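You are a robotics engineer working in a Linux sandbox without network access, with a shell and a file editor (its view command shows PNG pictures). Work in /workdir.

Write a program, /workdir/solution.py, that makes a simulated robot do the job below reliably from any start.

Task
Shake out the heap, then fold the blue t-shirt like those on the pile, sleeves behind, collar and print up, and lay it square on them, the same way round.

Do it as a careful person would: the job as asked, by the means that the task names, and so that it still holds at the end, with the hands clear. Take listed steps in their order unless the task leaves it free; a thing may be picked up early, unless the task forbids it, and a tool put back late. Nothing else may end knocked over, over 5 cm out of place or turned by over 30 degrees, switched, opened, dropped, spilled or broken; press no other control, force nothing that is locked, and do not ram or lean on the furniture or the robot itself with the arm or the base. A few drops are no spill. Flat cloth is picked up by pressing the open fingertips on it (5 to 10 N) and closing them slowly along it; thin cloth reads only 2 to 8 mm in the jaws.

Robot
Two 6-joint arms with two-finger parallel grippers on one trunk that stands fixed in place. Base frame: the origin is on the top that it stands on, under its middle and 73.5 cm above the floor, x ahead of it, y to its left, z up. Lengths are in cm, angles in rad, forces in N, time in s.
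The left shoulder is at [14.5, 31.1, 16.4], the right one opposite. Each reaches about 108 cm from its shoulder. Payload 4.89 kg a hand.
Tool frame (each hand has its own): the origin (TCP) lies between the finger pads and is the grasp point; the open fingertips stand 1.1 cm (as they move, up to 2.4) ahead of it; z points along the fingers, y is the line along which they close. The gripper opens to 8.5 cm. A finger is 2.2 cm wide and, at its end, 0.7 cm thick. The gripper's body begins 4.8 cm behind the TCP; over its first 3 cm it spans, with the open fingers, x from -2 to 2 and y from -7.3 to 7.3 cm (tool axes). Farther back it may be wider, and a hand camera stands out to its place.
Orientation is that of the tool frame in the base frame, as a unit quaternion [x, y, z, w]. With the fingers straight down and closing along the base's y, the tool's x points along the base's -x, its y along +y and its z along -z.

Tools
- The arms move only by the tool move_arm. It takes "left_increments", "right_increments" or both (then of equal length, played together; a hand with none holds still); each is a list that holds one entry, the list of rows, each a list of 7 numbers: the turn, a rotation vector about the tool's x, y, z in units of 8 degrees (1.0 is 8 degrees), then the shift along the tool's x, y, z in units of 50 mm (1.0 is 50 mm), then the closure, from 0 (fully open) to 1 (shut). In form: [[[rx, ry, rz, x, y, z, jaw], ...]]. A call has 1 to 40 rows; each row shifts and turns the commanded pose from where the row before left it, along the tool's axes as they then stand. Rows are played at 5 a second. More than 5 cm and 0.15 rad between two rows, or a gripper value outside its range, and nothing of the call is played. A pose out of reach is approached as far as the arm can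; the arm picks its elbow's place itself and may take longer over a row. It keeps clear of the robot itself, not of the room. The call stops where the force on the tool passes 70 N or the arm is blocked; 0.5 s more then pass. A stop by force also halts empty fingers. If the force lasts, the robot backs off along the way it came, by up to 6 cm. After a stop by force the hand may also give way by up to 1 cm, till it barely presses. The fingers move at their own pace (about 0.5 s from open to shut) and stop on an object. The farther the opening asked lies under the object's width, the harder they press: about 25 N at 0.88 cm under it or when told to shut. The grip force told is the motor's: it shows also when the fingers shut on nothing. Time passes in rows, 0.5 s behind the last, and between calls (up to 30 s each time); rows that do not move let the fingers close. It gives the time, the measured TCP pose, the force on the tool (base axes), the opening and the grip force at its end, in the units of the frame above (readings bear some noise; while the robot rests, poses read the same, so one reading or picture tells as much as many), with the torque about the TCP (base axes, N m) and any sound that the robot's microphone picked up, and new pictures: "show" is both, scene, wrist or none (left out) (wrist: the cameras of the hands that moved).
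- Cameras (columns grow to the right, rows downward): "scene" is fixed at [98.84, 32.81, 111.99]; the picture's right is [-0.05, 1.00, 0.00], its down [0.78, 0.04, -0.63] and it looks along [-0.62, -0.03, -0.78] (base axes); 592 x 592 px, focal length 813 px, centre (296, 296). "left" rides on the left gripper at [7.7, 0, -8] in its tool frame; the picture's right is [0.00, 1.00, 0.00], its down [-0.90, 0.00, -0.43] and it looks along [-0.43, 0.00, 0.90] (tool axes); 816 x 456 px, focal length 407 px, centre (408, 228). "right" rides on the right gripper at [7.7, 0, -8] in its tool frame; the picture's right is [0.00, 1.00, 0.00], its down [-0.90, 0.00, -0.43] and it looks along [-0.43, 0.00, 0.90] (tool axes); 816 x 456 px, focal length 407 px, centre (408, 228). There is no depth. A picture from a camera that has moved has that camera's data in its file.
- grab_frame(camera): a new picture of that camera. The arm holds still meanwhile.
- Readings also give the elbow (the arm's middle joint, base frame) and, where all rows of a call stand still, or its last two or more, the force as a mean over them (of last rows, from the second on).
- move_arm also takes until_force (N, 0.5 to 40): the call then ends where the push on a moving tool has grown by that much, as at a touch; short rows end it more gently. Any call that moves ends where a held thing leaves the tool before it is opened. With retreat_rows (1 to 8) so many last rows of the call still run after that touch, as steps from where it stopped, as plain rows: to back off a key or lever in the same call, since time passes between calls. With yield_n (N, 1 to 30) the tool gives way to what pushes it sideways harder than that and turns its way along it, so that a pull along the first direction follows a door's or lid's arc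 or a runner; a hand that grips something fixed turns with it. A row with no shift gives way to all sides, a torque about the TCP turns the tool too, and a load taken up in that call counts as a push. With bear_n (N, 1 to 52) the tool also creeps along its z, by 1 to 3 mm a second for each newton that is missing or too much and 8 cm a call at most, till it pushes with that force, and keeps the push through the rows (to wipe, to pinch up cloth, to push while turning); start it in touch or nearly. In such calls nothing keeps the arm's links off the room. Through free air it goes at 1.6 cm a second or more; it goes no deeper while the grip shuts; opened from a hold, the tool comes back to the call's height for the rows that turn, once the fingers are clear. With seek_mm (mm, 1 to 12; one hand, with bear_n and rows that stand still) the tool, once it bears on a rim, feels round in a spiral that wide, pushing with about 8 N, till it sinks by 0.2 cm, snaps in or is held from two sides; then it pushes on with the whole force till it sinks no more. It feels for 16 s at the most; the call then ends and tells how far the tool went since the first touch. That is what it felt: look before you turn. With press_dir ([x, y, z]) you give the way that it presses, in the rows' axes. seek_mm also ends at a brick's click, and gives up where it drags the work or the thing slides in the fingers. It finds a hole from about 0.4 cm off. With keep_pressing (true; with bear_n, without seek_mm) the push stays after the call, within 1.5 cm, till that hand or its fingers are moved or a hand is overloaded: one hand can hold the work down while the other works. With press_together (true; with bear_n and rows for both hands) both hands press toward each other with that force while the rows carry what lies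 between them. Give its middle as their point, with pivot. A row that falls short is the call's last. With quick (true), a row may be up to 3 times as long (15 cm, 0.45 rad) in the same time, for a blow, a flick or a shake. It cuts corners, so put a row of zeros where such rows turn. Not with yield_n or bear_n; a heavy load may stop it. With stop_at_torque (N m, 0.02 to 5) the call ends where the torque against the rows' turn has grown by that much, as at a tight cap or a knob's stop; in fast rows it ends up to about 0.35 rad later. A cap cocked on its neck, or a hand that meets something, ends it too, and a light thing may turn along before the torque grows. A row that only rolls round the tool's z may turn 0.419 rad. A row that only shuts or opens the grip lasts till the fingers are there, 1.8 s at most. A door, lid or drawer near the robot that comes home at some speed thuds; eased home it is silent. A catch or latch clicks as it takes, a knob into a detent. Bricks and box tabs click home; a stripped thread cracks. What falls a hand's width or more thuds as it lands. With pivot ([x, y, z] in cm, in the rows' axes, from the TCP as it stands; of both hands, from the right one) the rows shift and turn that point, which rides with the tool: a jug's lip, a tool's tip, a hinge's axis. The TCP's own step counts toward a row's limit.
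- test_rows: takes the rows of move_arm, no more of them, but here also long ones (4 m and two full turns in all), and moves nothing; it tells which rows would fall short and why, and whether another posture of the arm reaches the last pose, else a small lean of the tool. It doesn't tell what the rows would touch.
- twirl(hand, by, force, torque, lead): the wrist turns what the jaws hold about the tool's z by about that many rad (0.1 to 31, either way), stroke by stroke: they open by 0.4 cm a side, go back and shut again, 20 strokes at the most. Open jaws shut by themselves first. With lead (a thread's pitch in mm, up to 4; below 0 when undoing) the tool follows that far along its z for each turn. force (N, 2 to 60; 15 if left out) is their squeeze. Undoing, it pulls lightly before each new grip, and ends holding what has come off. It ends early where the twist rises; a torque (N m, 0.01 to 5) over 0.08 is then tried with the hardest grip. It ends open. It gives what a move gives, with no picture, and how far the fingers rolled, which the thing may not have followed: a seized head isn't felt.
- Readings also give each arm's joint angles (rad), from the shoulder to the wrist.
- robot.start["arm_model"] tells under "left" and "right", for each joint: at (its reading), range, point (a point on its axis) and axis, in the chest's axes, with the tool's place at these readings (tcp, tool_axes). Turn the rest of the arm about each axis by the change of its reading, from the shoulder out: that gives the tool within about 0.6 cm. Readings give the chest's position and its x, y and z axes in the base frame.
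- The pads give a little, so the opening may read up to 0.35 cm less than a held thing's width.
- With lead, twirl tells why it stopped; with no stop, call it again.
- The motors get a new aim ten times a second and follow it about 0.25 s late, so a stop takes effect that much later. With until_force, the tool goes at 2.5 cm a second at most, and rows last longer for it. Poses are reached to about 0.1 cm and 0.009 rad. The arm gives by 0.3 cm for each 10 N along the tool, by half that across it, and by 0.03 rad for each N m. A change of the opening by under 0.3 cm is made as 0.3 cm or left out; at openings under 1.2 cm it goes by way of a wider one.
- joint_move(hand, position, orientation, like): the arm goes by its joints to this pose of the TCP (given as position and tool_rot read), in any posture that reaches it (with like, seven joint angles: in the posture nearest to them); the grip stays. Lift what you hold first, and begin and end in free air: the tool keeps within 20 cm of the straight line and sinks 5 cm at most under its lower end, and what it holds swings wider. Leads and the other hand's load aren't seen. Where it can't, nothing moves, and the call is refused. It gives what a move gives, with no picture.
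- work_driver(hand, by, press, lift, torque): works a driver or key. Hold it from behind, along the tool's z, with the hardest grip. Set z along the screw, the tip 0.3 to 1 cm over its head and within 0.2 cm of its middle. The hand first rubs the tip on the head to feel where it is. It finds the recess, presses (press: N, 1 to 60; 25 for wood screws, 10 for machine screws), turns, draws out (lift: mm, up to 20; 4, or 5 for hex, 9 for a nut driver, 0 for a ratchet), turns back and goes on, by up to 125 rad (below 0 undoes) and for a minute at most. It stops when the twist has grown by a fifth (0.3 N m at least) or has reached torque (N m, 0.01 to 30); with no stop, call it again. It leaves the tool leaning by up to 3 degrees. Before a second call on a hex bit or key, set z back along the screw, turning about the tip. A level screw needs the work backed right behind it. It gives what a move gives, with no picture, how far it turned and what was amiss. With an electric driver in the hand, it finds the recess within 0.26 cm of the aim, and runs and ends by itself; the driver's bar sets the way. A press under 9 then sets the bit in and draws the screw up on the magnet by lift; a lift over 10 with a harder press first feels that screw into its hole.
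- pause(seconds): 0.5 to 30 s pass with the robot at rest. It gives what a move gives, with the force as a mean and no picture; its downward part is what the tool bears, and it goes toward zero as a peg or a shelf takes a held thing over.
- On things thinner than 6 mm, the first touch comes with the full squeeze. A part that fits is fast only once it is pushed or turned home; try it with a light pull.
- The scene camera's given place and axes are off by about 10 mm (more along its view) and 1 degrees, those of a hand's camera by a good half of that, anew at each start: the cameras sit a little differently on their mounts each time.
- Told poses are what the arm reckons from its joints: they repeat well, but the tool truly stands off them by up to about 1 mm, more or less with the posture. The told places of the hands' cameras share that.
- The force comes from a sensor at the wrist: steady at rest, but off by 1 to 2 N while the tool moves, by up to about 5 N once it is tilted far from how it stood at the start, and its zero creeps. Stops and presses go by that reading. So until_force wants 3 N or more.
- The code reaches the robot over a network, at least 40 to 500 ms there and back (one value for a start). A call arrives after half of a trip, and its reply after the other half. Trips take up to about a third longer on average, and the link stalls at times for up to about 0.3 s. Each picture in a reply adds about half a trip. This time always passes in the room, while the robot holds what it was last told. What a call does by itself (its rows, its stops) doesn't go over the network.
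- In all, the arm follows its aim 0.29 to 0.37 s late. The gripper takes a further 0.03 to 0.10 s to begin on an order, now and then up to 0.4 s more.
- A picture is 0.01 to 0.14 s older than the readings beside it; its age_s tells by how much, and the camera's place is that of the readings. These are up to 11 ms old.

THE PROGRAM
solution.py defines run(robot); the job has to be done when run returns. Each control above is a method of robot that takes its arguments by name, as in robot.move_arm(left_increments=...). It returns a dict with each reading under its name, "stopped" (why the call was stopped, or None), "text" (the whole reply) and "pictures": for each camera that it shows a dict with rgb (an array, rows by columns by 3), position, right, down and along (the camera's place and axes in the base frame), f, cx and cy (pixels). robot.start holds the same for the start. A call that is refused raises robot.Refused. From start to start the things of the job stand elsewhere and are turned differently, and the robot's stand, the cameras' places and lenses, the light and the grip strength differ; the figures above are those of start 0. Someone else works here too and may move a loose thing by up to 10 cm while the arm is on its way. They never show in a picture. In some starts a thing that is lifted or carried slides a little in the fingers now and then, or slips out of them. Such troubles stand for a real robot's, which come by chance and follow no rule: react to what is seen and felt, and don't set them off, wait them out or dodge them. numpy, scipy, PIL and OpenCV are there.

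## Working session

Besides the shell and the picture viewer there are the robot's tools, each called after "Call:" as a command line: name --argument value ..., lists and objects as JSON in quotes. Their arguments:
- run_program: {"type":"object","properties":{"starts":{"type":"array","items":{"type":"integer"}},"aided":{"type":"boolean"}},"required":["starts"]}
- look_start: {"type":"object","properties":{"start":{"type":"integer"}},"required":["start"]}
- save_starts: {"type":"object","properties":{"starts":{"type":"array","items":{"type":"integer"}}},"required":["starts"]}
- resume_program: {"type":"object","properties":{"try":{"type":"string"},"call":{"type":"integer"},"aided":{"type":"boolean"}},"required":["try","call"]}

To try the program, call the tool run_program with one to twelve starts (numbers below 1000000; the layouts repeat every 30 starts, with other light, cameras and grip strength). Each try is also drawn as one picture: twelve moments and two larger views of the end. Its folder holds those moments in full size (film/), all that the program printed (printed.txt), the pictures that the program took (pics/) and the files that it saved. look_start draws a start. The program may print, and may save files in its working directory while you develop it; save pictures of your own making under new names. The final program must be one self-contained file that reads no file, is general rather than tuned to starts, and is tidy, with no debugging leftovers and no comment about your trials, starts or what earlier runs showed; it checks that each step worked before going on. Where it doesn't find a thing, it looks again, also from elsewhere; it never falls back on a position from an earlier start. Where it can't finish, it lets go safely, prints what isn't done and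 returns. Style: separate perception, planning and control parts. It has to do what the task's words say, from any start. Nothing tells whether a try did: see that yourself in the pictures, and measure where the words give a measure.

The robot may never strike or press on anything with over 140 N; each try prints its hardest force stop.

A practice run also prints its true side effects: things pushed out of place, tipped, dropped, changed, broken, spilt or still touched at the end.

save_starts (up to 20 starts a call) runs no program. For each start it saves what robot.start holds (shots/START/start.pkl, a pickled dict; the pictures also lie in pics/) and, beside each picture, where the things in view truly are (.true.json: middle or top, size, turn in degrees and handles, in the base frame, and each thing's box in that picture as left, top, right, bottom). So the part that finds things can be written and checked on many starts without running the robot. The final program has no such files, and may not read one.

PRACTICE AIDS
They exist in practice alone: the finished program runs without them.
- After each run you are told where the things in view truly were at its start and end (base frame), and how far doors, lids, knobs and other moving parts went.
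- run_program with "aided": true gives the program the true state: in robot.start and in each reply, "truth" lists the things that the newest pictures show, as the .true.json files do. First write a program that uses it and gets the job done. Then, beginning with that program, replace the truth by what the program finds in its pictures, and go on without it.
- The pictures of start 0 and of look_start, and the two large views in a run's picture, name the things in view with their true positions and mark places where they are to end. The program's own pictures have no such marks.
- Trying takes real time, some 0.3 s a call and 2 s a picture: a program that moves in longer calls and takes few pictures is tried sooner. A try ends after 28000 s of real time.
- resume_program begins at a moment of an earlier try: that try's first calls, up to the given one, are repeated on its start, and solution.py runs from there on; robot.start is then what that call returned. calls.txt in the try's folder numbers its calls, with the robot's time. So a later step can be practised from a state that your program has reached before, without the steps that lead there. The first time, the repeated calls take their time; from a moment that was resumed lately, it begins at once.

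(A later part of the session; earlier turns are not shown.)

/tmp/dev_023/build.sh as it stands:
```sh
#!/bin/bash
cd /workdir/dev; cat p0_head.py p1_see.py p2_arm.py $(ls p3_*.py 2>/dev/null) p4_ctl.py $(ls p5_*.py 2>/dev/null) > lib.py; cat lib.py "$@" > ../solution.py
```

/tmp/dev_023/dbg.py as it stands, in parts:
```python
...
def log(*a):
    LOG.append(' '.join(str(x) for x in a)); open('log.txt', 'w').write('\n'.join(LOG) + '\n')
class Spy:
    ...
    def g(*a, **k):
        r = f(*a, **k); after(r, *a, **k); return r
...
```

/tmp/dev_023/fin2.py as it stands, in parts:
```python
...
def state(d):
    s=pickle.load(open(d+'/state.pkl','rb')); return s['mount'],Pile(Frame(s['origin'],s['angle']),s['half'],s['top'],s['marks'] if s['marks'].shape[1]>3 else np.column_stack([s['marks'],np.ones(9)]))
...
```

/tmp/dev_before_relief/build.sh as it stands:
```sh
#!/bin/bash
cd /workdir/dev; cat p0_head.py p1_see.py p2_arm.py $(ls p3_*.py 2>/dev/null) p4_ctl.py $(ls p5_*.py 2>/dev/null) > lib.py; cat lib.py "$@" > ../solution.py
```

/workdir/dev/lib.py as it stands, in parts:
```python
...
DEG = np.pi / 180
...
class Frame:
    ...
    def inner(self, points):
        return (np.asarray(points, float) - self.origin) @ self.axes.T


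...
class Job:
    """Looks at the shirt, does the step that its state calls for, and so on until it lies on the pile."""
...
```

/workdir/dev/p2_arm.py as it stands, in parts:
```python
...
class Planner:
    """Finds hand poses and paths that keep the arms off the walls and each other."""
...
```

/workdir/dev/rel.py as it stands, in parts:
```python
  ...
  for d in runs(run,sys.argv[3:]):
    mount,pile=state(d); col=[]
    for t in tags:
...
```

```bash
cd /workdir; cat dev/seq2.py; grep -v "own \[\|grab_frame\|MATCH" runs/024_start32/log.txt | sed -n '12,200p' | cut -c1-215 | grep -v "quick'\] t.*w8\.[45]" | head -120
```

```text
#!/usr/bin/env python3
"""seq2.py run first n starts: the see pictures"""
import sys,glob,cv2,numpy as np
run,first,n=sys.argv[1],int(sys.argv[2]),int(sys.argv[3]); rows=[]
for k in sys.argv[4:]:
    fs=sorted(glob.glob(f'/workdir/runs/{run}_start{k}/see*.png'))[first-1:]; ims=[]
    for f in fs:
        m=cv2.resize(cv2.imread(f),(272,238),interpolation=cv2.INTER_AREA); t=f'{k}.{f[-6:-4]}'; cv2.putText(m,t,(3,14),0,0.5,(0,0,0),3);cv2.putText(m,t,(3,14),0,0.5,(255,255,255),1); ims.append(m)
    while len(ims)%n: ims.append(ims[0]*0)
    rows+=[np.hstack(ims[i:i+n]) for i in range(0,len(ims),n)]
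cv2.imwrite('/workdir/pics/m.png',np.vstack(rows)); print('ok')
#17 test every row is in reach
HOLD {'right': ([32.8, 28.8], 36, [0.0, 0.0]), 'left': ([15.8, 16.4], 36, [16.0, 12.0])}
#18 move_arm 14 ['quick'] t=25.4 wall=36 | [15.2, 16.0, 6.2] F[-0.2, -0.9, 0.8] w2.99 g0.2 | [32.9, 28.7, 6.2] F[-0.2, -0.3, 0.0] w2.99 g0.3
#19 move_arm 2 [] t=26.6 wall=43 | [15.2, 15.8, 2.7] F[-0.5, -0.4, 0.6] w2.99 g0.0 | [32.8, 28.8, 2.8] F[-0.1, -0.2, 0.1] w2.96 g0.1
#20 move_arm 10 ['bear_n'] t=30.7 wall=103 | [15.2, 15.9, 2.6] F[-0.9, 1.4, 7.6] w0.29 g24.1 | [32.8, 28.8, 2.6] F[-0.6, 1.3, 6.0] w0.23 g23.9
#21 move_arm 4 [] t=32.4 wall=130 | [15.2, 15.9, 3.0] F[-0.3, -0.7, -0.3] w0.29 g23.6 | [32.8, 28.8, 2.8] F[-0.2, -0.3, -0.3] w0.23 g24.0
#22 move_arm 27 [] t=39.4 wall=245 | [36.4, 37.0, 40.3] F[-0.4, -0.8, -0.6] w0.29 g23.8 | [36.3, 15.2, 40.2] F[-0.2, -1.5, -0.2] w0.23 g23.9
#23 move_arm 4 ['until_force'] t=46.0 wall=349 | [36.0, 50.4, 40.3] F[-0.4, -1.6, -0.5] w0.29 g24.2 | [36.0, 2.5, 40.3] F[-0.3, 0.4, -0.1] w0.23 g23.9 STOP stopped in row 4 (right hand): the force on the tool change
#24 move_arm 1 [] t=47.2 wall=363 | [36.0, 49.8, 40.3] F[0.0, -1.1, -0.2] w0.29 g23.8 | [36.0, 3.0, 40.3] F[-0.3, 0.4, -0.2] w0.23 g23.8
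#25 move_arm 5 ['quick'] t=49.1 wall=389 | [36.1, 49.9, 40.3] F[0.0, -1.4, -0.8] w0.29 g23.6 | [36.0, 3.0, 40.2] F[0.1, 0.9, -0.3] w0.23 g23.7
#26 move_arm 17 [] t=53.5 wall=448 | [49.7, 49.8, 3.4] F[0.1, -0.6, 0.9] w0.29 g23.2 | [49.7, 2.9, 3.3] F[-0.6, 0.2, 0.9] w0.23 g23.4
#27 move_arm 4 [] t=55.4 wall=466 | [49.7, 49.8, 9.4] F[0.1, 0.2, -0.7] w2.49 g0.0 | [49.8, 2.9, 9.4] F[0.2, -0.2, -0.4] w2.52 g0.1
#32 move_arm 1 [] t=63.2 wall=481 | [49.8, 28.0, 51.2] F[-0.2, -0.6, -0.2] w8.53 g0.1 | [44.1, -45.0, 48.3] F[0.0, -0.3, 0.4] w3.04 g0.1
SEE 2 area 968 hem [[23.0, 43.4], [22.4, 14.0]] frame None
#34 test every row is in reach
HOLD {'left': ([24.4, 41.8], 59, [-21.0, -34.0]), 'right': ([24.0, 15.4], 89, [0.0, 0.0])}
#35 move_arm 12 ['quick'] t=68.1 wall=489 | [25.1, 43.1, 5.8] F[-0.4, 0.0, -0.8] w2.99 g0.2 | [23.8, 15.4, 6.5] F[0.1, -0.4, 0.5] w3.04 g0.1
#36 move_arm 5 [] t=70.0 wall=498 | [25.2, 43.1, 2.7] F[-2.5, -2.7, 17.8] w3.04 g0.3 | [24.1, 15.4, 2.8] F[-0.3, -0.1, 0.4] w3.04 g0.1
#37 move_arm 10 ['bear_n'] t=78.2 wall=582 | [25.4, 43.3, 2.7] F[-1.0, -0.1, 9.1] w0.12 g14.0 | [24.2, 15.5, 2.6] F[1.1, -0.7, 7.1] w0.84 g3.1
#38 move_arm 4 [] t=79.9 wall=611 | [25.4, 43.2, 3.0] F[-0.6, 0.4, -0.6] w0.12 g13.4 | [24.1, 15.4, 3.0] F[0.1, -0.5, 0.0] w0.32 g17.1
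#39 move_arm 17 [] t=84.4 wall=679 | [36.0, 37.8, 55.3] F[-0.2, -0.7, -0.2] w0.09 g13.2 | [36.2, 11.0, 55.2] F[-0.3, -0.3, -0.8] w0.32 g17.3
#40 move_arm 5 ['quick'] t=86.0 wall=695 | [39.2, 37.9, 62.3] F[-0.1, 0.0, -0.2] w0.09 g13.1 | [38.5, 11.0, 60.4] F[0.1, -0.9, -0.3] w0.32 g17.1 SHORT right: row 1 (row 1: joint 3 at its end (1 is at the shoulder); 
PRINT True
#42 move_arm 28 [] t=90.1 wall=737 | [46.4, 35.3, 50.7] F[0.2, 0.0, -0.6] w0.0 g7.2 | [23.0, 27.8, 50.5] F[-0.4, -1.5, -0.3] w0.32 g17.0 STOP stopped in row 12 (left hand): the held thing left the tool; the commande
#43 move_arm 4 [] t=92.0 wall=757 | [45.9, 35.3, 56.6] F[-0.3, 0.2, -0.4] w2.49 g0.1 | [23.0, 27.8, 50.4] F[-0.3, -1.4, -0.1] w0.32 g16.9
#44 move_arm 2 [] t=93.3 wall=769 | [44.0, 40.0, 48.4] F[-0.1, 0.4, 0.4] w2.99 g0.1 | [23.0, 27.8, 50.4] F[-0.2, -0.9, -0.3] w0.32 g17.1
#45 move_arm 7 [] t=95.6 wall=792 | [44.0, 40.0, 48.4] F[0.3, 0.0, 0.5] w2.99 g0.2 | [36.0, 17.1, 54.3] F[-0.5, -0.7, -0.5] w0.32 g17.2
#46 move_arm 5 ['quick'] t=97.1 wall=810 | [44.0, 40.0, 48.4] F[0.2, -0.2, 0.4] w2.99 g0.1 | [37.3, 17.0, 57.1] F[0.0, -0.2, -0.6] w0.32 g16.7 SHORT right: row 1 (row 1: joint 3 at its end (1 is at the shoulder); sh
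#47 move_arm 16 [] t=101.3 wall=858 | [44.0, 40.0, 48.4] F[0.2, 0.0, 0.3] w2.99 g0.2 | [49.6, 17.5, 3.8] F[-0.8, -0.7, 0.6] w0.32 g17.4
#48 move_arm 4 [] t=103.2 wall=874 | [44.0, 40.0, 48.4] F[0.3, 0.1, 0.2] w2.99 g0.1 | [49.6, 17.5, 9.8] F[-0.1, -0.4, -0.6] w2.52 g0.0
SEE 3 area 494 hem None frame None
#53 test left hand would fall short: row 20, 21, 22, 23, 24, 25 (row 20: the arm would meet the robot's body; short by 5.4 cm and 0.209 rad
#54 test left hand would fall short: row 21, 22, 23, 24, 25, 26 (row 21: the arm would meet the robot's body; short by 5.4 cm and 0.209 rad
#55 test every row is in reach
HOLD {'left': ([17.8, 26.6], -21, [-28.0, 11.0]), 'right': ([48.6, 14.8], -21, [0.0, -0.0])}
#56 move_arm 12 ['quick'] t=118.8 wall=902 | [18.8, 26.1, 5.9] F[0.0, -0.7, -0.6] w2.99 g0.1 | [48.3, 14.8, 6.2] F[-0.1, -0.3, 0.3] w2.99 g0.1
#57 move_arm 2 [] t=120.7 wall=920 | [18.9, 26.1, 2.8] F[-2.0, 0.5, 14.3] w3.04 g1.0 | [48.6, 14.8, 2.8] F[-0.3, -0.7, 1.2] w2.99 g0.0
#58 move_arm 10 ['bear_n'] t=128.9 wall=1045 | [19.1, 26.1, 2.9] F[-0.2, -1.8, 8.2] w0.52 g15.1 | [48.7, 14.9, 2.7] F[0.9, 0.7, 7.3] w0.0 g7.4
#59 move_arm 4 [] t=130.6 wall=1069 | [19.0, 26.1, 3.4] F[1.3, -0.3, 0.6] w0.49 g14.9 | [48.6, 14.7, 3.0] F[-0.5, 0.1, -0.2] w0.0 g7.1
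#60 move_arm 4 [] t=132.5 wall=1084 | [20.9, 25.4, 8.9] F[0.5, 0.1, -0.6] w2.49 g0.1 | [48.7, 14.7, 9.0] F[-0.1, -0.5, -0.3] w2.49 g0.1
SEE 4 area 490 hem None frame None
#65 test left hand would fall short: row 20, 21, 22, 23, 24 (row 20: the arm would meet the robot's body; short by 4.1 cm and 0.209 rad; an
#66 test left hand would fall short: row 20, 21, 22, 23, 24 (row 20: the arm would meet the robot's body; short by 4.1 cm and 0.209 rad; an
#67 test left hand would fall short: row 20, 21, 22, 23, 24 (row 20: the arm would meet the robot's body; short by 4.0 cm and 0.209 rad; an
#68 test left hand would fall short: row 20, 21, 22, 23, 24 (row 20: the arm would meet the robot's body; short by 4.0 cm and 0.209 rad; an
#69 test every row is in reach
HOLD {'left': ([49.6, 16.2], -19, [0.0, -0.0]), 'right': ([17.8, 27.0], -19, [-19.0, 6.0])}
#70 move_arm 14 ['quick'] t=151.3 wall=1118 | [49.6, 16.2, 6.3] F[0.4, -0.2, 0.8] w3.04 g0.1 | [18.6, 26.8, 6.4] F[0.1, -1.5, 1.7] w2.99 g0.1
#71 move_arm 5 [] t=153.2 wall=1127 | [49.7, 16.2, 2.9] F[0.1, -0.2, 1.3] w3.04 g0.0 | [18.6, 26.8, 2.9] F[-0.8, -0.7, 6.0] w2.99 g0.1
#72 move_arm 10 ['bear_n'] t=161.5 wall=1234 | [49.7, 16.2, 2.8] F[1.0, 0.5, 7.1] w0.2 g6.6 | [18.6, 26.8, 3.0] F[-0.5, -2.9, 7.3] w0.43 g22.5
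#73 move_arm 4 [] t=163.1 wall=1253 | [49.6, 16.2, 3.2] F[0.4, -0.3, 0.5] w0.2 g7.3 | [18.5, 26.7, 3.3] F[0.3, -1.4, 1.1] w0.43 g21.7
#74 move_arm 30 [] t=164.5 wall=1274 | [49.7, 16.1, 3.3] F[0.6, -0.7, -0.3] w0.2 g7.0 | [18.5, 26.6, 3.5] F[0.1, -1.8, 1.0] w0.43 g22.3 SHORT left : row 1 (row 1: the arm would meet the other arm; short by 0.2 cm an
#75 move_arm 4 [] t=166.6 wall=1292 | [49.7, 15.9, 9.4] F[0.7, 0.4, 0.4] w2.49 g0.1 | [19.7, 26.0, 9.3] F[0.1, -0.9, 1.2] w2.52 g0.2
SEE 5 area 494 hem None frame None
#80 test left hand would fall short: row 20 (row 20: the arm would meet the robot's body; short by 3.6 cm and 0.14 rad; another posture of 
#81 test left hand would fall short: row 21, 22, 23, 24 (row 21: the arm would meet the robot's body; short by 4.2 cm and 0.157 rad; anothe
#82 test left hand would fall short: row 20, 21, 22, 23, 24 (row 20: the arm would meet the robot's body; short by 3.3 cm and 0.157 rad; an
#83 test left hand would fall short: row 20, 21, 22, 23, 24 (row 20: the arm would meet the robot's body; short by 3.3 cm and 0.157 rad; an
#84 test left hand would fall short: row 19, 20, 21, 22, 23, 24, 25, 26 (row 19: the arm would meet the robot's body; short by 2.0 cm and 0
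#85 test every row is in reach
HOLD {'left': ([50.6, 19.4], 15, [0.0, 0.0]), 'right': ([20.2, 11.4], 15, [0.0, 0.0])}
#86 move_arm 12 ['quick'] t=187.7 wall=1328 | [50.6, 19.6, 6.3] F[0.5, 0.6, 0.6] w2.96 g0.0 | [20.5, 11.7, 6.7] F[-0.4, -0.1, 0.8] w3.04 g0.1
#87 move_arm 2 [] t=189.8 wall=1344 | [50.6, 19.4, 2.8] F[0.3, -0.4, 1.3] w2.99 g0.0 | [20.2, 11.4, 2.8] F[-0.1, -0.6, 1.6] w3.04 g0.0
#88 move_arm 10 ['bear_n'] t=193.9 wall=1398 | [50.7, 19.4, 2.8] F[-0.3, -0.1, 6.0] w0.2 g14.5 | [20.2, 11.4, 2.8] F[-0.9, -0.9, 7.4] w0.35 g23.5
#89 move_arm 4 [] t=195.6 wall=1422 | [50.6, 19.5, 3.1] F[0.3, -0.1, 0.2] w0.2 g14.1 | [20.2, 11.4, 3.2] F[0.0, -0.3, 0.2] w0.35 g23.6
#90 move_arm 11 [] t=198.7 wall=1455 | [36.2, 42.2, 40.3] F[0.4, -0.1, -0.4] w0.2 g14.1 | [36.1, 10.7, 40.3] F[-0.8, -0.3, -0.8] w0.35 g24.0
#91 move_arm 3 ['until_force'] t=202.0 wall=1483 | [36.1, 47.6, 40.3] F[0.4, -3.2, -0.6] w0.2 g14.1 | [36.0, 5.4, 40.2] F[0.5, 2.2, -0.7] w0.35 g23.8 STOP stopped in row 2 (left hand): the force on the tool changed 
#92 move_arm 1 [] t=203.1 wall=1492 | [36.1, 47.1, 40.4] F[0.4, -1.6, -0.3] w0.2 g14.5 | [36.0, 5.9, 40.3] F[-0.2, 0.9, -0.1] w0.35 g24.2
#93 move_arm 5 ['quick'] t=205.1 wall=1511 | [36.0, 47.0, 40.3] F[0.3, -1.9, -0.1] w0.2 g13.9 | [36.1, 5.8, 40.4] F[-0.5, 1.3, -0.9] w0.32 g23.9
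#94 move_arm 22 [] t=210.5 wall=1563 | [49.8, 47.0, 3.3] F[0.2, -1.4, -0.3] w0.17 g14.4 | [49.6, 5.9, 3.3] F[-0.3, 0.9, 1.8] w0.35 g23.5
#95 move_arm 4 [] t=213.2 wall=1578 | [49.8, 47.0, 9.4] F[0.6, -0.2, -0.5] w2.49 g0.0 | [49.6, 6.0, 9.2] F[-0.1, 0.0, -0.3] w2.55 g0.0
SEE 6 area 1151 hem None frame None
#100 test left hand would fall short: row 16 (row 16: the arm would meet the robot's body; short by 0.5 cm and 0.017 rad; another posture of
#101 test left hand would fall short: row 16 (row 16: the arm would meet the robot's body; short by 0.5 cm and 0.017 rad; another posture of
#102 test left hand would fall short: row 17, 18, 19, 20, 21, 22 (row 17: the arm would meet the robot's body; short by 1.3 cm and 0.035 rad
#103 test left hand would fall short: row 17, 18, 19, 20, 21, 22, 23 (row 17: the arm would meet the robot's body; short by 1.3 cm and 0.035
#104 test every row is in reach
HOLD {'left': ([34.4, 44.8], 55, [-6.0, -8.0]), 'right': ([20.0, 24.6], 85, [4.0, 40.0])}
#105 move_arm 14 ['quick'] t=227.2 wall=1606 | [34.6, 45.4, 6.2] F[-0.2, 0.1, 0.0] w2.99 g0.0 | [19.7, 23.2, 5.9] F[-1.6, -1.7, 0.0] w3.04 g0.0
#106 move_arm 5 [] t=229.1 wall=1616 | [34.7, 45.1, 2.8] F[0.1, 0.5, -0.4] w2.99 g0.0 | [19.9, 23.1, 2.8] F[-2.0, -1.7, 10.8] w3.07 g0.2
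#107 move_arm 10 ['bear_n'] t=237.8 wall=1707 | [34.6, 45.1, 2.7] F[0.5, -0.1, 1.5] w0.2 g15.4 | [20.0, 23.0, 2.9] F[-0.4, -0.6, 9.1] w0.55 g2.4
#108 move_arm 4 [] t=239.5 wall=1724 | [34.6, 45.0, 3.1] F[0.7, -0.1, -0.4] w0.2 g16.0 | [19.8, 22.9, 3.1] F[-1.1, -1.3, -0.2] w0.29 g24.1
#109 move_arm 18 [] t=244.2 wall=1778 | [35.9, 39.7, 40.1] F[0.4, 0.6, -0.7] w0.2 g16.2 | [36.0, 14.1, 40.3] F[-0.3, -0.1, -0.5] w0.29 g24.1
#110 move_arm 4 ['until_force'] t=246.4 wall=1801 | [36.0, 42.0, 40.2] F[0.1, -2.6, -0.5] w0.2 g15.9 | [36.0, 11.7, 40.3] F[-0.2, 1.8, -0.3] w0.29 g23.8 STOP stopped in row 1 (right hand): the force on the tool chan
#111 move_arm 3 [] t=247.9 wall=1816 | [36.0, 40.8, 46.4] F[0.7, -1.1, -0.2] w0.2 g15.8 | [36.0, 12.2, 46.2] F[0.2, 0.6, -0.4] w0.29 g24.3
#112 move_arm 5 ['quick'] t=251.7 wall=1857 | [35.9, 40.8, 46.3] F[0.2, -1.2, -0.8] w0.2 g16.1 | [36.0, 12.2, 46.3] F[-0.2, 0.7, -0.3] w0.29 g23.4
#113 move_arm 22 [] t=257.5 wall=1920 | [50.1, 40.4, 3.3] F[-0.2, -1.9, 0.5] w0.2 g16.0 | [49.6, 12.1, 3.3] F[-1.1, 1.3, 0.9] w0.29 g23.7
#114 move_arm 4 [] t=260.2 wall=1939 | [50.9, 39.7, 9.1] F[1.0, -0.6, 0.0] w2.52 g0.0 | [49.7, 12.0, 9.3] F[-0.2, -0.3, -0.5] w2.49 g0.0
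SEE 7 area 1030 hem None frame None
#121 test every row is in reach
HOLD {'left': ([17.6, 20.8], -33, [-17.0, 11.0]), 'right': ([47.2, 1.6], -33, [0.0, -0.0])}
#122 move_arm 10 ['quick'] t=275.2 wall=1963 | [18.3, 20.2, 6.2] F[0.9, -0.4, 0.3] w2.99 g0.1 | [47.4, 1.6, 6.2] F[-0.1, 0.0, 0.4] w2.96 g0.1
#123 move_arm 2 [] t=276.5 wall=1970 | [18.2, 20.4, 2.8] F[0.8, -0.5, 4.3] w2.99 g0.1 | [47.2, 1.6, 2.8] F[-0.1, -0.7, 1.9] w2.96 g0.0
#124 move_arm 10 ['bear_n'] t=284.6 wall=2070 | [18.2, 20.4, 2.8] F[2.2, 0.8, 7.1] w0.67 g2.4 | [47.2, 1.7, 2.8] F[0.0, -0.2, 6.9] w0.29 g5.3
#125 move_arm 4 [] t=287.1 wall=2101 | [18.1, 20.4, 3.3] F[1.5, -0.3, -0.3] w0.32 g23.7 | [47.2, 1.6, 3.1] F[-0.2, 0.0, 0.8] w0.23 g5.0
#126 move_arm 16 [] t=291.4 wall=2149 | [36.4, 43.7, 40.3] F[0.9, -0.7, 0.2] w0.32 g23.6 | [36.1, 8.8, 40.3] F[0.1, -0.5, -0.6] w0.2 g4.0
#127 move_arm 3 ['until_force'] t=294.8 wall=2185 | [36.2, 50.3, 40.3] F[0.3, 0.1, 0.1] w0.32 g23.1 | [36.1, 2.4, 40.3] F[0.2, -0.2, 0.3] w0.03 g0.0 STOP stopped in row 3 (right hand): the held thing left the tool; 
#128 move_arm 4 [] t=296.6 wall=2202 | [36.2, 50.3, 40.3] F[0.7, -0.3, 0.2] w0.32 g23.8 | [36.0, 2.4, 46.3] F[0.3, -0.3, -0.5] w2.55 g0.0
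#129 move_arm 7 ['quick'] t=298.9 wall=2222 | [36.2, 50.3, 40.3] F[0.6, -0.5, -0.2] w0.32 g23.9 | [44.0, -45.0, 48.3] F[0.2, 0.1, -0.1] w3.04 g0.3
#130 move_arm 12 [] t=302.2 wall=2254 | [36.0, 26.5, 54.3] F[0.5, -0.2, -0.6] w0.32 g23.8 | [44.0, -45.0, 48.3] F[0.1, -0.3, 0.0] w3.04 g0.1
#131 move_arm 5 ['quick'] t=304.5 wall=2277 | [36.0, 26.5, 54.4] F[0.4, 0.3, -0.2] w0.32 g23.8 | [44.0, -45.0, 48.3] F[-0.1, -0.8, -0.4] w3.04 g0.0
#132 move_arm 16 [] t=308.8 wall=2325 | [49.9, 26.4, 3.8] F[0.2, 0.4, 0.0] w0.32 g23.4 | [44.0, -45.0, 48.3] F[-0.5, -0.5, 0.0] w3.04 g0.1
#133 move_arm 4 [] t=310.7 wall=2343 | [49.9, 26.4, 9.8] F[1.2, -0.6, -0.4] w2.52 g0.0 | [44.0, -45.0, 48.3] F[-0.4, -0.7, -0.4] w3.04 g0.1
SEE 8 area 432 hem None frame None
#138 test left hand would fall short: row 20, 21, 22, 23, 24, 25, 26, 27 (row 20: the arm would meet the robot's body; short by 0.8 cm and 0
#139 test left hand would fall short: row 20, 21, 22, 23, 24, 25, 26, 27 (row 20: the arm would meet the robot's body; short by 0.8 cm and 0
#140 test every row is in reach
HOLD {'right': ([49.0, 27.6], -2, [0.0, -0.0]), 'left': ([18.8, 28.4], -2, [-30.0, 1.0])}
#141 move_arm 13 ['quick'] t=326.8 wall=2377 | [19.9, 28.7, 6.0] F[0.8, 0.7, -0.2] w3.04 g0.1 | [49.1, 27.5, 6.2] F[-0.4, -0.6, 0.3] w3.04 g0.1
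#142 move_arm 5 [] t=329.3 wall=2398 | [20.1, 28.4, 2.8] F[0.6, 2.6, 9.3] w2.87 g0.0 | [49.1, 27.6, 2.8] F[-0.4, -0.5, 0.8] w3.04 g0.1
#143 move_arm 10 ['bear_n'] t=340.6 wall=2574 | [20.2, 28.4, 2.8] F[0.8, -1.2, 7.3] w0.81 g4.6 | [49.1, 27.6, 2.7] F[-0.3, 0.0, 7.3] w0.41 g20.8
#144 move_arm 4 [] t=342.2 wall=2604 | [20.1, 28.4, 3.2] F[0.8, 0.2, -0.1] w0.35 g24.0 | [49.1, 27.6, 2.9] F[0.1, -0.5, 0.1] w0.41 g20.7
#145 move_arm 21 [] t=347.7 wall=2679 | [36.6, 41.5, 40.2] F[0.6, -0.1, -0.3] w0.35 g23.7 | [36.0, 11.4, 40.2] F[0.0, -0.2, -0.6] w0.32 g18.5
#146 move_arm 3 ['until_force'] t=350.1 wall=2703 | [36.4, 44.5, 40.2] F[0.2, -2.0, -0.1] w0.35 g23.1 | [36.0, 8.4, 40.2] F[-0.2, 1.6, 0.0] w0.32 g18.9 STOP stopped in row 1 (right hand): the force on the tool chang
#147 move_arm 2 [] t=351.4 wall=2715 | [35.9, 44.0, 46.4] F[0.3, -1.4, -1.1] w0.35 g23.1 | [36.0, 9.0, 46.3] F[-0.4, 0.6, -0.5] w0.32 g18.5
#148 move_arm 5 ['quick'] t=353.9 wall=2749 | [35.9, 44.0, 46.3] F[0.2, -1.3, -0.7] w0.35 g23.1 | [36.0, 8.9, 46.4] F[-0.1, 0.8, -0.2] w0.32 g18.8
#149 move_arm 23 [] t=359.5 wall=2826 | [50.1, 43.6, 3.3] F[-0.3, -1.2, 3.2] w0.35 g23.2 | [49.8, 8.9, 3.2] F[-0.5, 0.6, 0.3] w0.32 g18.8
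#150 move_arm 4 [] t=361.4 wall=2852 | [50.9, 42.9, 9.2] F[0.4, 0.0, 0.0] w2.55 g0.0 | [49.8, 8.9, 9.2] F[0.2, -0.5, -0.5] w2.52 g0.1
SEE 9 area 736 hem None frame None
#155 test every row is in reach
```

```bash
cd /workdir; python3 dev/seq2.py 024 1 9 32 44 50 && echo ok
```

```text
ok
ok
```

```bash
cd /workdir; python3 dev/seq2.py 024 1 5 32 44 50 && grep "SEE\|FLAT\|HALVED\|HOLD" runs/024_start44/log.txt | cut -c1-170
```

```text
ok
SEE 1 area 303 hem None frame None
HOLD {'right': ([32.4, 30.0], 38, [0.0, 0.0]), 'left': ([15.6, 16.8], 38, [8.0, 6.0])}
SEE 2 area 999 hem [[23.6, 31.0], [23.2, 0.6]] frame None
HOLD {'right': ([24.8, 2.0], 90, [0.0, 0.0]), 'left': ([25.0, 29.4], 90, [0.0, 30.0])}
SEE 3 area 850 hem [[18.6, 7.8], [49.2, 8.0]] frame None
HOLD {'left': ([20.0, 9.4], 0, [0.0, -0.0]), 'right': ([47.6, 9.4], 0, [0.0, 0.0])}
SEE 4 area 928 hem None frame ([32.6, 12.4], 0.7)
FLAT True
HOLD {'left': ([43.7, 26.2], -89, [0.0, -0.0]), 'right': ([44.0, -0.7], 91, [-0.0, 0.0])}
SEE 5 area 733 hem None frame ([37.8, 12.9], -0.9)
HALVED False
HOLD {'left': ([34.6, 30.8], -85, [0.0, -0.0]), 'right': ([38.0, -7.6], 95, [-0.0, 0.0])}
SEE 6 area 1133 hem None frame None
HOLD {'left': ([18.8, 17.0], -38, [-8.0, 6.0]), 'right': ([49.8, -7.2], -38, [0.0, -0.0])}
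SEE 7 area 913 hem None frame None
HOLD {'right': ([48.4, 35.6], 28, [0.0, 0.0]), 'left': ([20.0, 20.8], 28, [-18.0, -9.0])}
SEE 8 area 1138 hem None frame None
HOLD {'left': ([37.4, 30.2], 46, [0.0, 0.0]), 'right': ([15.0, 7.4], 46, [-14.0, -14.0])}
SEE 9 area 1200 hem [[12.8, 23.0], [22.8, -6.0]] frame None
HOLD {'left': ([14.8, 22.0], -71, [-7.0, 19.0]), 'right': ([23.8, -4.0], 109, [-0.0, 0.0])}
```

View /workdir/pics/m.png

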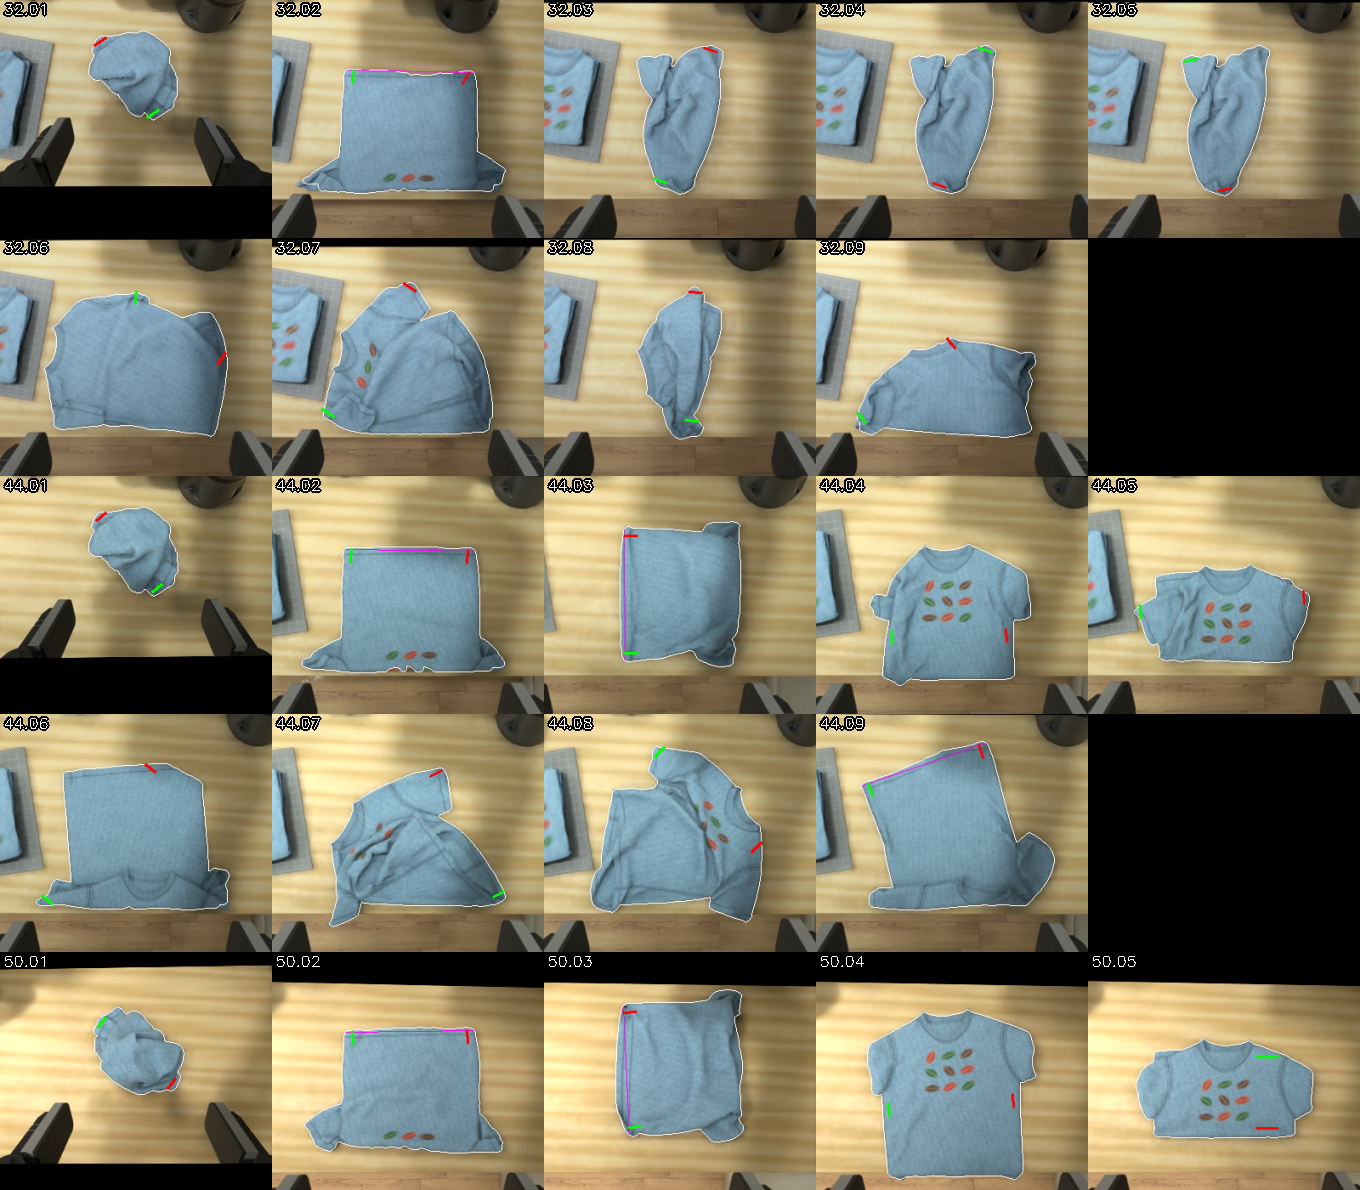

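```bash
cd /workdir; python3 dev/rel.py 024 s1to 34 37 39 40 41 50 55 57 58 59 && echo ok; cat > /tmp/t14.py <<'E'
import re,glob,sys,numpy as np
rows=[]
for d in sorted(glob.glob('/workdir/runs/0[12]*_start*')):
    r=int(d.split('/')[-1][:3])
    if r<17 or r==22: continue
    try: L=[l for l in open(d+'/log.txt') if l.startswith(('#','HOLD'))]
    except: continue
    hold=None
    P=lambda l:[(float(w),float(g)) for w,g in re.findall(r' w([0-9.]+) g([0-9.]+)',l)]
    for i,l in enumerate(L):
        if l.startswith('HOLD'): hold=eval(l[5:])
        if 'bear_n' in l and i+1<len(L) and hold:
            a=P(L[i+1]); 
            for k,h in enumerate(('left','right')):
                lost=None
                for j in range(i+1,min(i+12,len(L))):
                    p=P(L[j])
                    if not p: continue
                    if p[k][0]>1.5: break
                    if p[k][0]<0.07: lost=j-i-1; break
                rows.append((d[-11:],h,a[k][0],a[k][1],round(np.hypot(*hold[h][2])),lost))
            hold=None
print(len(rows))
for r in rows:
    if r[5] is not None or r[2]<0.17: print(r)
R=np.array([r[2:5] for r in rows]); lost=np.array([r[5] is not None for r in rows])
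for lo,hi in ((0,5),(5,8),(8,12),(12,99)): m=(R[:,1]>=lo)&(R[:,1]<hi); print('g',lo,hi,m.sum(),lost[m].sum(), 'thin',(m&(R[:,0]<0.3)).sum())
for lo,hi in ((0,15),(15,25),(25,35),(35,99)): m=(R[:,2]>=lo)&(R[:,2]<hi); print('lean',lo,hi,m.sum(),lost[m].sum(),np.median(R[m,0]))
E
python3 /tmp/t14.py
```

```text
ok
810
('017_start43', 'right', 0.15, 17.5, 0, None)
('018_start45', 'left', 0.0, 11.0, 0, 0)
('023_start30', 'right', 0.15, 4.9, 0, None)
('023_start34', 'right', 0.0, 18.6, 0, 0)
('023_start35', 'right', 0.0, 7.0, 0, 0)
('023_start41', 'left', 0.0, 27.6, 9, 0)
('024_start32', 'left', 0.12, 13.4, 40, 4)
('024_start32', 'right', 0.0, 7.1, 0, 0)
('024_start32', 'right', 0.23, 5.0, 0, 2)
g 0 5 20 0 thin 1
g 5 8 48 3 thin 7
g 8 12 58 1 thin 9
g 12 99 684 3 thin 262
lean 0 15 658 6 0.33
lean 15 25 78 0 0.33
lean 25 35 54 0 0.32
lean 35 99 20 1 0.305
```

View /workdir/pics/m.png

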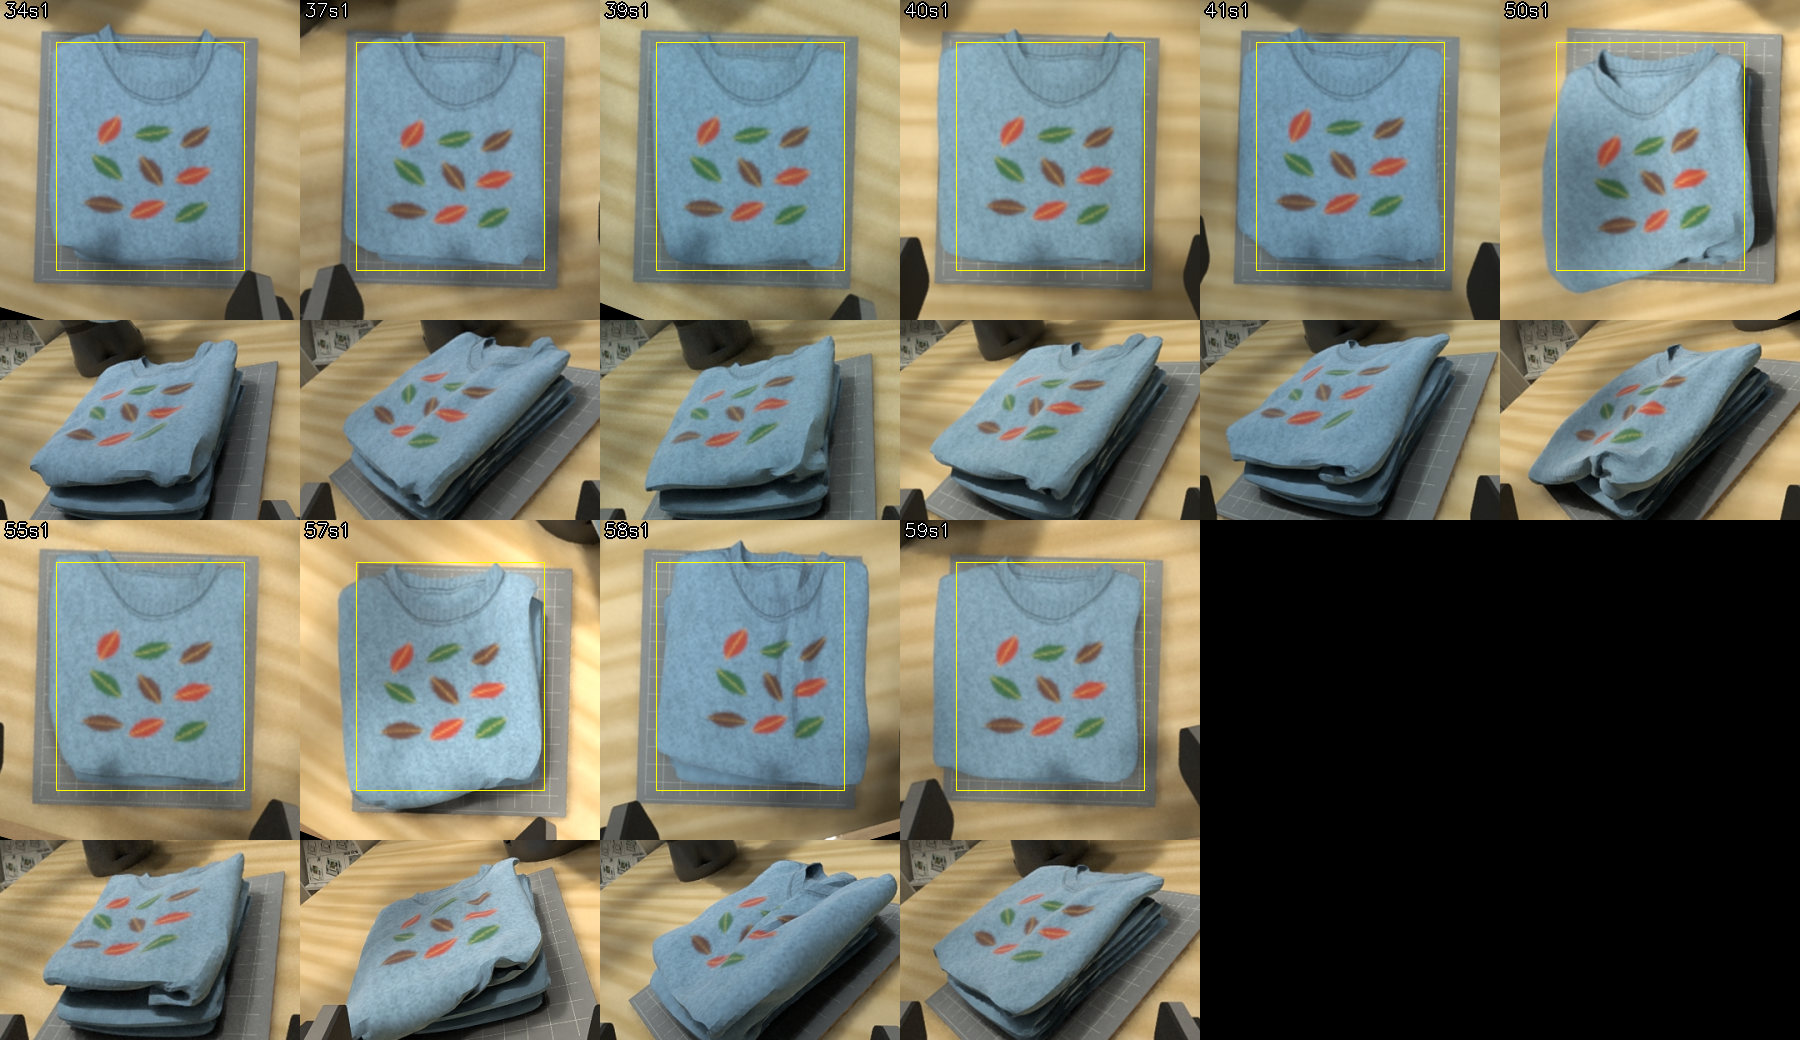

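```bash
cd /workdir; rm -rf /tmp/r24; python3 - <<'E'
import re
s=open('/tmp/t9.py').read().replace("    mount,pile=state(d)","    if not os.path.exists(d+'/x_s1.pkl'): continue\n    mount,pile=state(d)")
open('/tmp/t9.py','w').write(s)
E
python3 /tmp/t9.py 024 s1; cat > dev/x7.py <<'E'

_route = Planner.route
def route(self, now, stops, step, turn, **k):
    r = _route(self, now, stops, step, turn, **k)
    if step == 2.0 and len(r) == 2 and len(r['left']) > 6:
        F = JOB[0].pile.frame; n = len(r['left'])
        for i in (n//4, n//2, 3*n//4, n-1):
            print_(i, {h: (F.inner(p[i].point[:2]).round(1).tolist(), round(p[i].point[2]), (F.axes @ p[i].lean/DEG).round().tolist()) for h, p in r.items()})
    return r
Planner.route = route; JOB = []; print_ = print
_init = Job.__init__
def init(s, r): _init(s, r); JOB[:] = [s]
Job.__init__ = init
E
cd dev; bash build.sh dbg.py x7.py; cd ..; python3 dev/dry.py 20 27 4 7 10 28 2>&1 | cut -c1-150
```

```text
34 | s1 print [-1.6  0.3] -4.6 far [-10.3 -10.3 -10.2] near [9.7 9.7 9.2] bot [10.5 10.8 10.5]
37 | s1 print [-1.2  0.7] -4.1 far [-10.2 -10.6 -10.9] near [9.7 9.5 9.9] bot [10.4 10.9 10.7]
39 | s1 print [-1.5  0.2] -4.0 far [-10.2 -10.   -9.2] near [9.9 9.9 9.6] bot [10.7 10.7 10.9]
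40 | s1 print [-1.5  0.6] -4.4 far [-11.5 -11.4 -11.3] near [9.8 9.7 9.6] bot [10.5 10.9 10.6]
41 | s1 print [-2.2 -0.4] -2.0 far [-11.2 -11.3 -11.4] near [9.2 8.9 9.4] bot [10.5 10.9 10.5]
50 | s1 print [-0.8  0.8] 7.2 far [ -9.1 -10.9 -11. ] near [10.5 10.2 10.7] bot [13.2 11.6 10.6]
55 | s1 print [-1.9  0.3] -4.8 far [-10.4 -10.5  -9.3] near [9.6 9.8 9.5] bot [10.6 10.8 10.6]
57 | s1 print [-1.3 -0.1] 1.8 far [-11.4 -11.2 -10.8] near [9.5 9.2 9.3] bot [13.  12.  10.7]
58 | s1 print [-2.2  2.5] -4.6 far [-9.  -9.2 -9.6] near [11.9 11.6 11.9] bot [10.5 10.7 10.6]
59 | s1 print [-1.9  0.1] -1.3 far [-11.7 -11.9 -12. ] near [9.2 8.8 9. ] bot [10.2 10.6 10.5]
4 {'left': ([-9.4, 7.6], 40, [7.0, -21.0]), 'right': ([8.7, 4.6], 40, [0.0, 0.0])}
9 {'left': ([-9.4, 3.0], 34, [7.0, -29.0]), 'right': ([8.7, -1.0], 34, [0.0, 0.0])}
13 {'left': ([-9.4, -1.0], 29, [1.0, -40.0]), 'right': ([8.7, -5.6], 29, [0.0, 0.0])}
17 {'left': ([-9.4, -6.1], 23, [-9.0, -44.0]), 'right': ([8.7, -10.9], 23, [0.0, 0.0])}
3 {'left': ([-9.4, -2.3], 19, [-7.0, -43.0]), 'right': ([8.8, -5.6], 19, [0.0, -11.0])}
7 {'left': ([-9.4, 1.5], 14, [-3.0, -45.0]), 'right': ([8.8, -0.3], 14, [0.0, -23.0])}
10 {'left': ([-9.5, 4.4], 10, [0.0, -51.0]), 'right': ([8.8, 3.7], 10, [0.0, -31.0])}
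13 {'left': ([-9.5, 7.4], 6, [2.0, -50.0]), 'right': ([8.8, 7.9], 6, [-2.0, -30.0])}
20 185 14 shirt shaken out | shirt turned | shirt laid flat | shirt halved | shirt stacked
4 {'left': ([-9.4, 7.7], 40, [-2.0, -35.0]), 'right': ([8.7, 4.7], 40, [0.0, 0.0])}
9 {'left': ([-9.4, 5.1], 35, [-12.0, -40.0]), 'right': ([8.7, 0.5], 35, [0.0, 0.0])}
14 {'left': ([-9.4, -0.8], 29, [-17.0, -48.0]), 'right': ([8.7, -5.8], 29, [0.0, 0.0])}
18 {'left': ([-9.4, -5.8], 23, [-17.0, -48.0]), 'right': ([8.7, -10.9], 23, [0.0, 0.0])}
3 {'left': ([-9.4, -1.8], 18, [-27.0, -36.0]), 'right': ([8.7, -5.2], 18, [-16.0, -3.0])}
6 {'left': ([-9.5, 1.1], 14, [-25.0, -34.0]), 'right': ([8.8, -1.0], 14, [-25.0, -4.0])}
9 {'left': ([-9.5, 4.3], 10, [-21.0, -32.0]), 'right': ([8.8, 3.4], 10, [-18.0, -2.0])}
12 {'left': ([-9.5, 7.4], 6, [-17.0, -30.0]), 'right': ([8.8, 7.9], 6, [-11.0, 1.0])}
27 153 12 shirt shaken out | shirt laid flat | shirt halved | shirt stacked
4 {'left': ([8.7, 2.9], 38, [-14.0, 4.0]), 'right': ([-9.4, 6.1], 38, [-7.0, -8.0])}
8 {'left': ([8.7, -2.3], 33, [-19.0, 5.0]), 'right': ([-9.4, 1.4], 33, [-15.0, -17.0])}
12 {'left': ([8.7, -7.4], 27, [-29.0, 8.0]), 'right': ([-9.4, -3.4], 27, [-16.0, -21.0])}
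15 {'left': ([8.7, -11.3], 23, [-29.0, 8.0]), 'right': ([-9.4, -7.0], 23, [-18.0, -26.0])}
3 {'left': ([8.7, -5.9], 19, [-21.0, -6.0]), 'right': ([-9.5, -2.9], 19, [-13.0, -30.0])}
7 {'left': ([8.7, -0.5], 14, [-13.0, -19.0]), 'right': ([-9.5, 1.1], 14, [-8.0, -34.0])}
10 {'left': ([8.7, 3.5], 10, [-13.0, -27.0]), 'right': ([-9.5, 4.2], 10, [-4.0, -37.0])}
13 {'left': ([8.8, 7.9], 6, [-17.0, -25.0]), 'right': ([-9.5, 7.4], 6, [-10.0, -37.0])}
4 158 14 shirt shaken out | shirt turned | shirt laid flat | shirt halved | shirt stacked
4 {'left': ([-9.4, 6.1], 38, [2.0, -10.0]), 'right': ([8.7, 3.1], 38, [0.0, 0.0])}
8 {'left': ([-9.4, 1.3], 33, [3.0, -15.0]), 'right': ([8.7, -2.0], 33, [0.0, 0.0])}
12 {'left': ([-9.4, -3.5], 27, [5.0, -19.0]), 'right': ([8.7, -7.1], 27, [0.0, 0.0])}
15 {'left': ([-9.4, -7.3], 23, [5.0, -19.0]), 'right': ([8.7, -10.9], 23, [0.0, 0.0])}
3 {'left': ([-9.5, -3.1], 18, [3.0, -25.0]), 'right': ([8.7, -5.5], 18, [-0.0, -11.0])}
7 {'left': ([-9.5, 1.1], 14, [2.0, -31.0]), 'right': ([8.7, -0.1], 14, [-0.0, -23.0])}
10 {'left': ([-9.5, 4.3], 10, [8.0, -34.0]), 'right': ([8.8, 3.9], 10, [-0.0, -31.0])}
13 {'left': ([-9.5, 7.4], 6, [10.0, -38.0]), 'right': ([8.8, 7.9], 6, [0.0, -40.0])}
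7 131 11 shirt shaken out | shirt laid flat | shirt halved | shirt stacked
4 {'left': ([8.7, 3.0], 38, [-10.0, -0.0]), 'right': ([-9.4, 5.6], 38, [0.0, 0.0])}
8 {'left': ([8.7, -2.1], 33, [-10.0, -0.0]), 'right': ([-9.4, 1.0], 33, [0.0, -10.0])}
12 {'left': ([8.7, -7.1], 27, [-25.0, -0.0]), 'right': ([-9.4, -3.8], 27, [-10.0, -15.0])}
15 {'left': ([8.7, -10.9], 23, [-30.0, -0.0]), 'right': ([-9.4, -7.3], 23, [-10.0, -20.0])}
3 {'left': ([8.7, -5.5], 18, [-21.0, -12.0]), 'right': ([-9.4, -3.1], 18, [-7.0, -26.0])}
7 {'left': ([8.8, -0.2], 14, [-17.0, -23.0]), 'right': ([-9.5, 1.0], 14, [-4.0, -31.0])}
10 {'left': ([8.8, 3.7], 10, [-17.0, -31.0]), 'right': ([-9.5, 4.1], 10, [-2.0, -36.0])}
13 {'left': ([8.8, 7.9], 6, [-20.0, -30.0]), 'right': ([-9.5, 7.4], 6, [0.0, -40.0])}
10 133 11 shirt shaken out | shirt laid flat | shirt halved | shirt stacked
4 {'left': ([8.7, 3.2], 38, [-10.0, -3.0]), 'right': ([-9.4, 5.6], 38, [0.0, 0.0])}
8 {'left': ([8.7, -1.9], 33, [-10.0, -3.0]), 'right': ([-9.4, 0.5], 33, [0.0, 0.0])}
12 {'left': ([8.7, -7.0], 27, [-10.0, -3.0]), 'right': ([-9.4, -4.3], 27, [1.0, -5.0])}
15 {'left': ([8.7, -10.8], 23, [-10.0, -3.0]), 'right': ([-9.4, -7.9], 23, [3.0, -10.0])}
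3 {'left': ([8.7, -5.4], 18, [-14.0, -15.0]), 'right': ([-9.5, -3.5], 18, [2.0, -18.0])}
7 {'left': ([8.7, -0.1], 14, [-14.0, -27.0]), 'right': ([-9.5, 0.9], 14, [1.0, -27.0])}
10 {'left': ([8.7, 3.9], 10, [-19.0, -37.0]), 'right': ([-9.5, 4.1], 10, [1.0, -33.0])}
13 {'left': ([8.8, 7.9], 6, [-19.0, -45.0]), 'right': ([-9.5, 7.4], 6, [0.0, -40.0])}
28 160 13 shirt shaken out | shirt turned | shirt laid flat | shirt halved | shirt stacked
```

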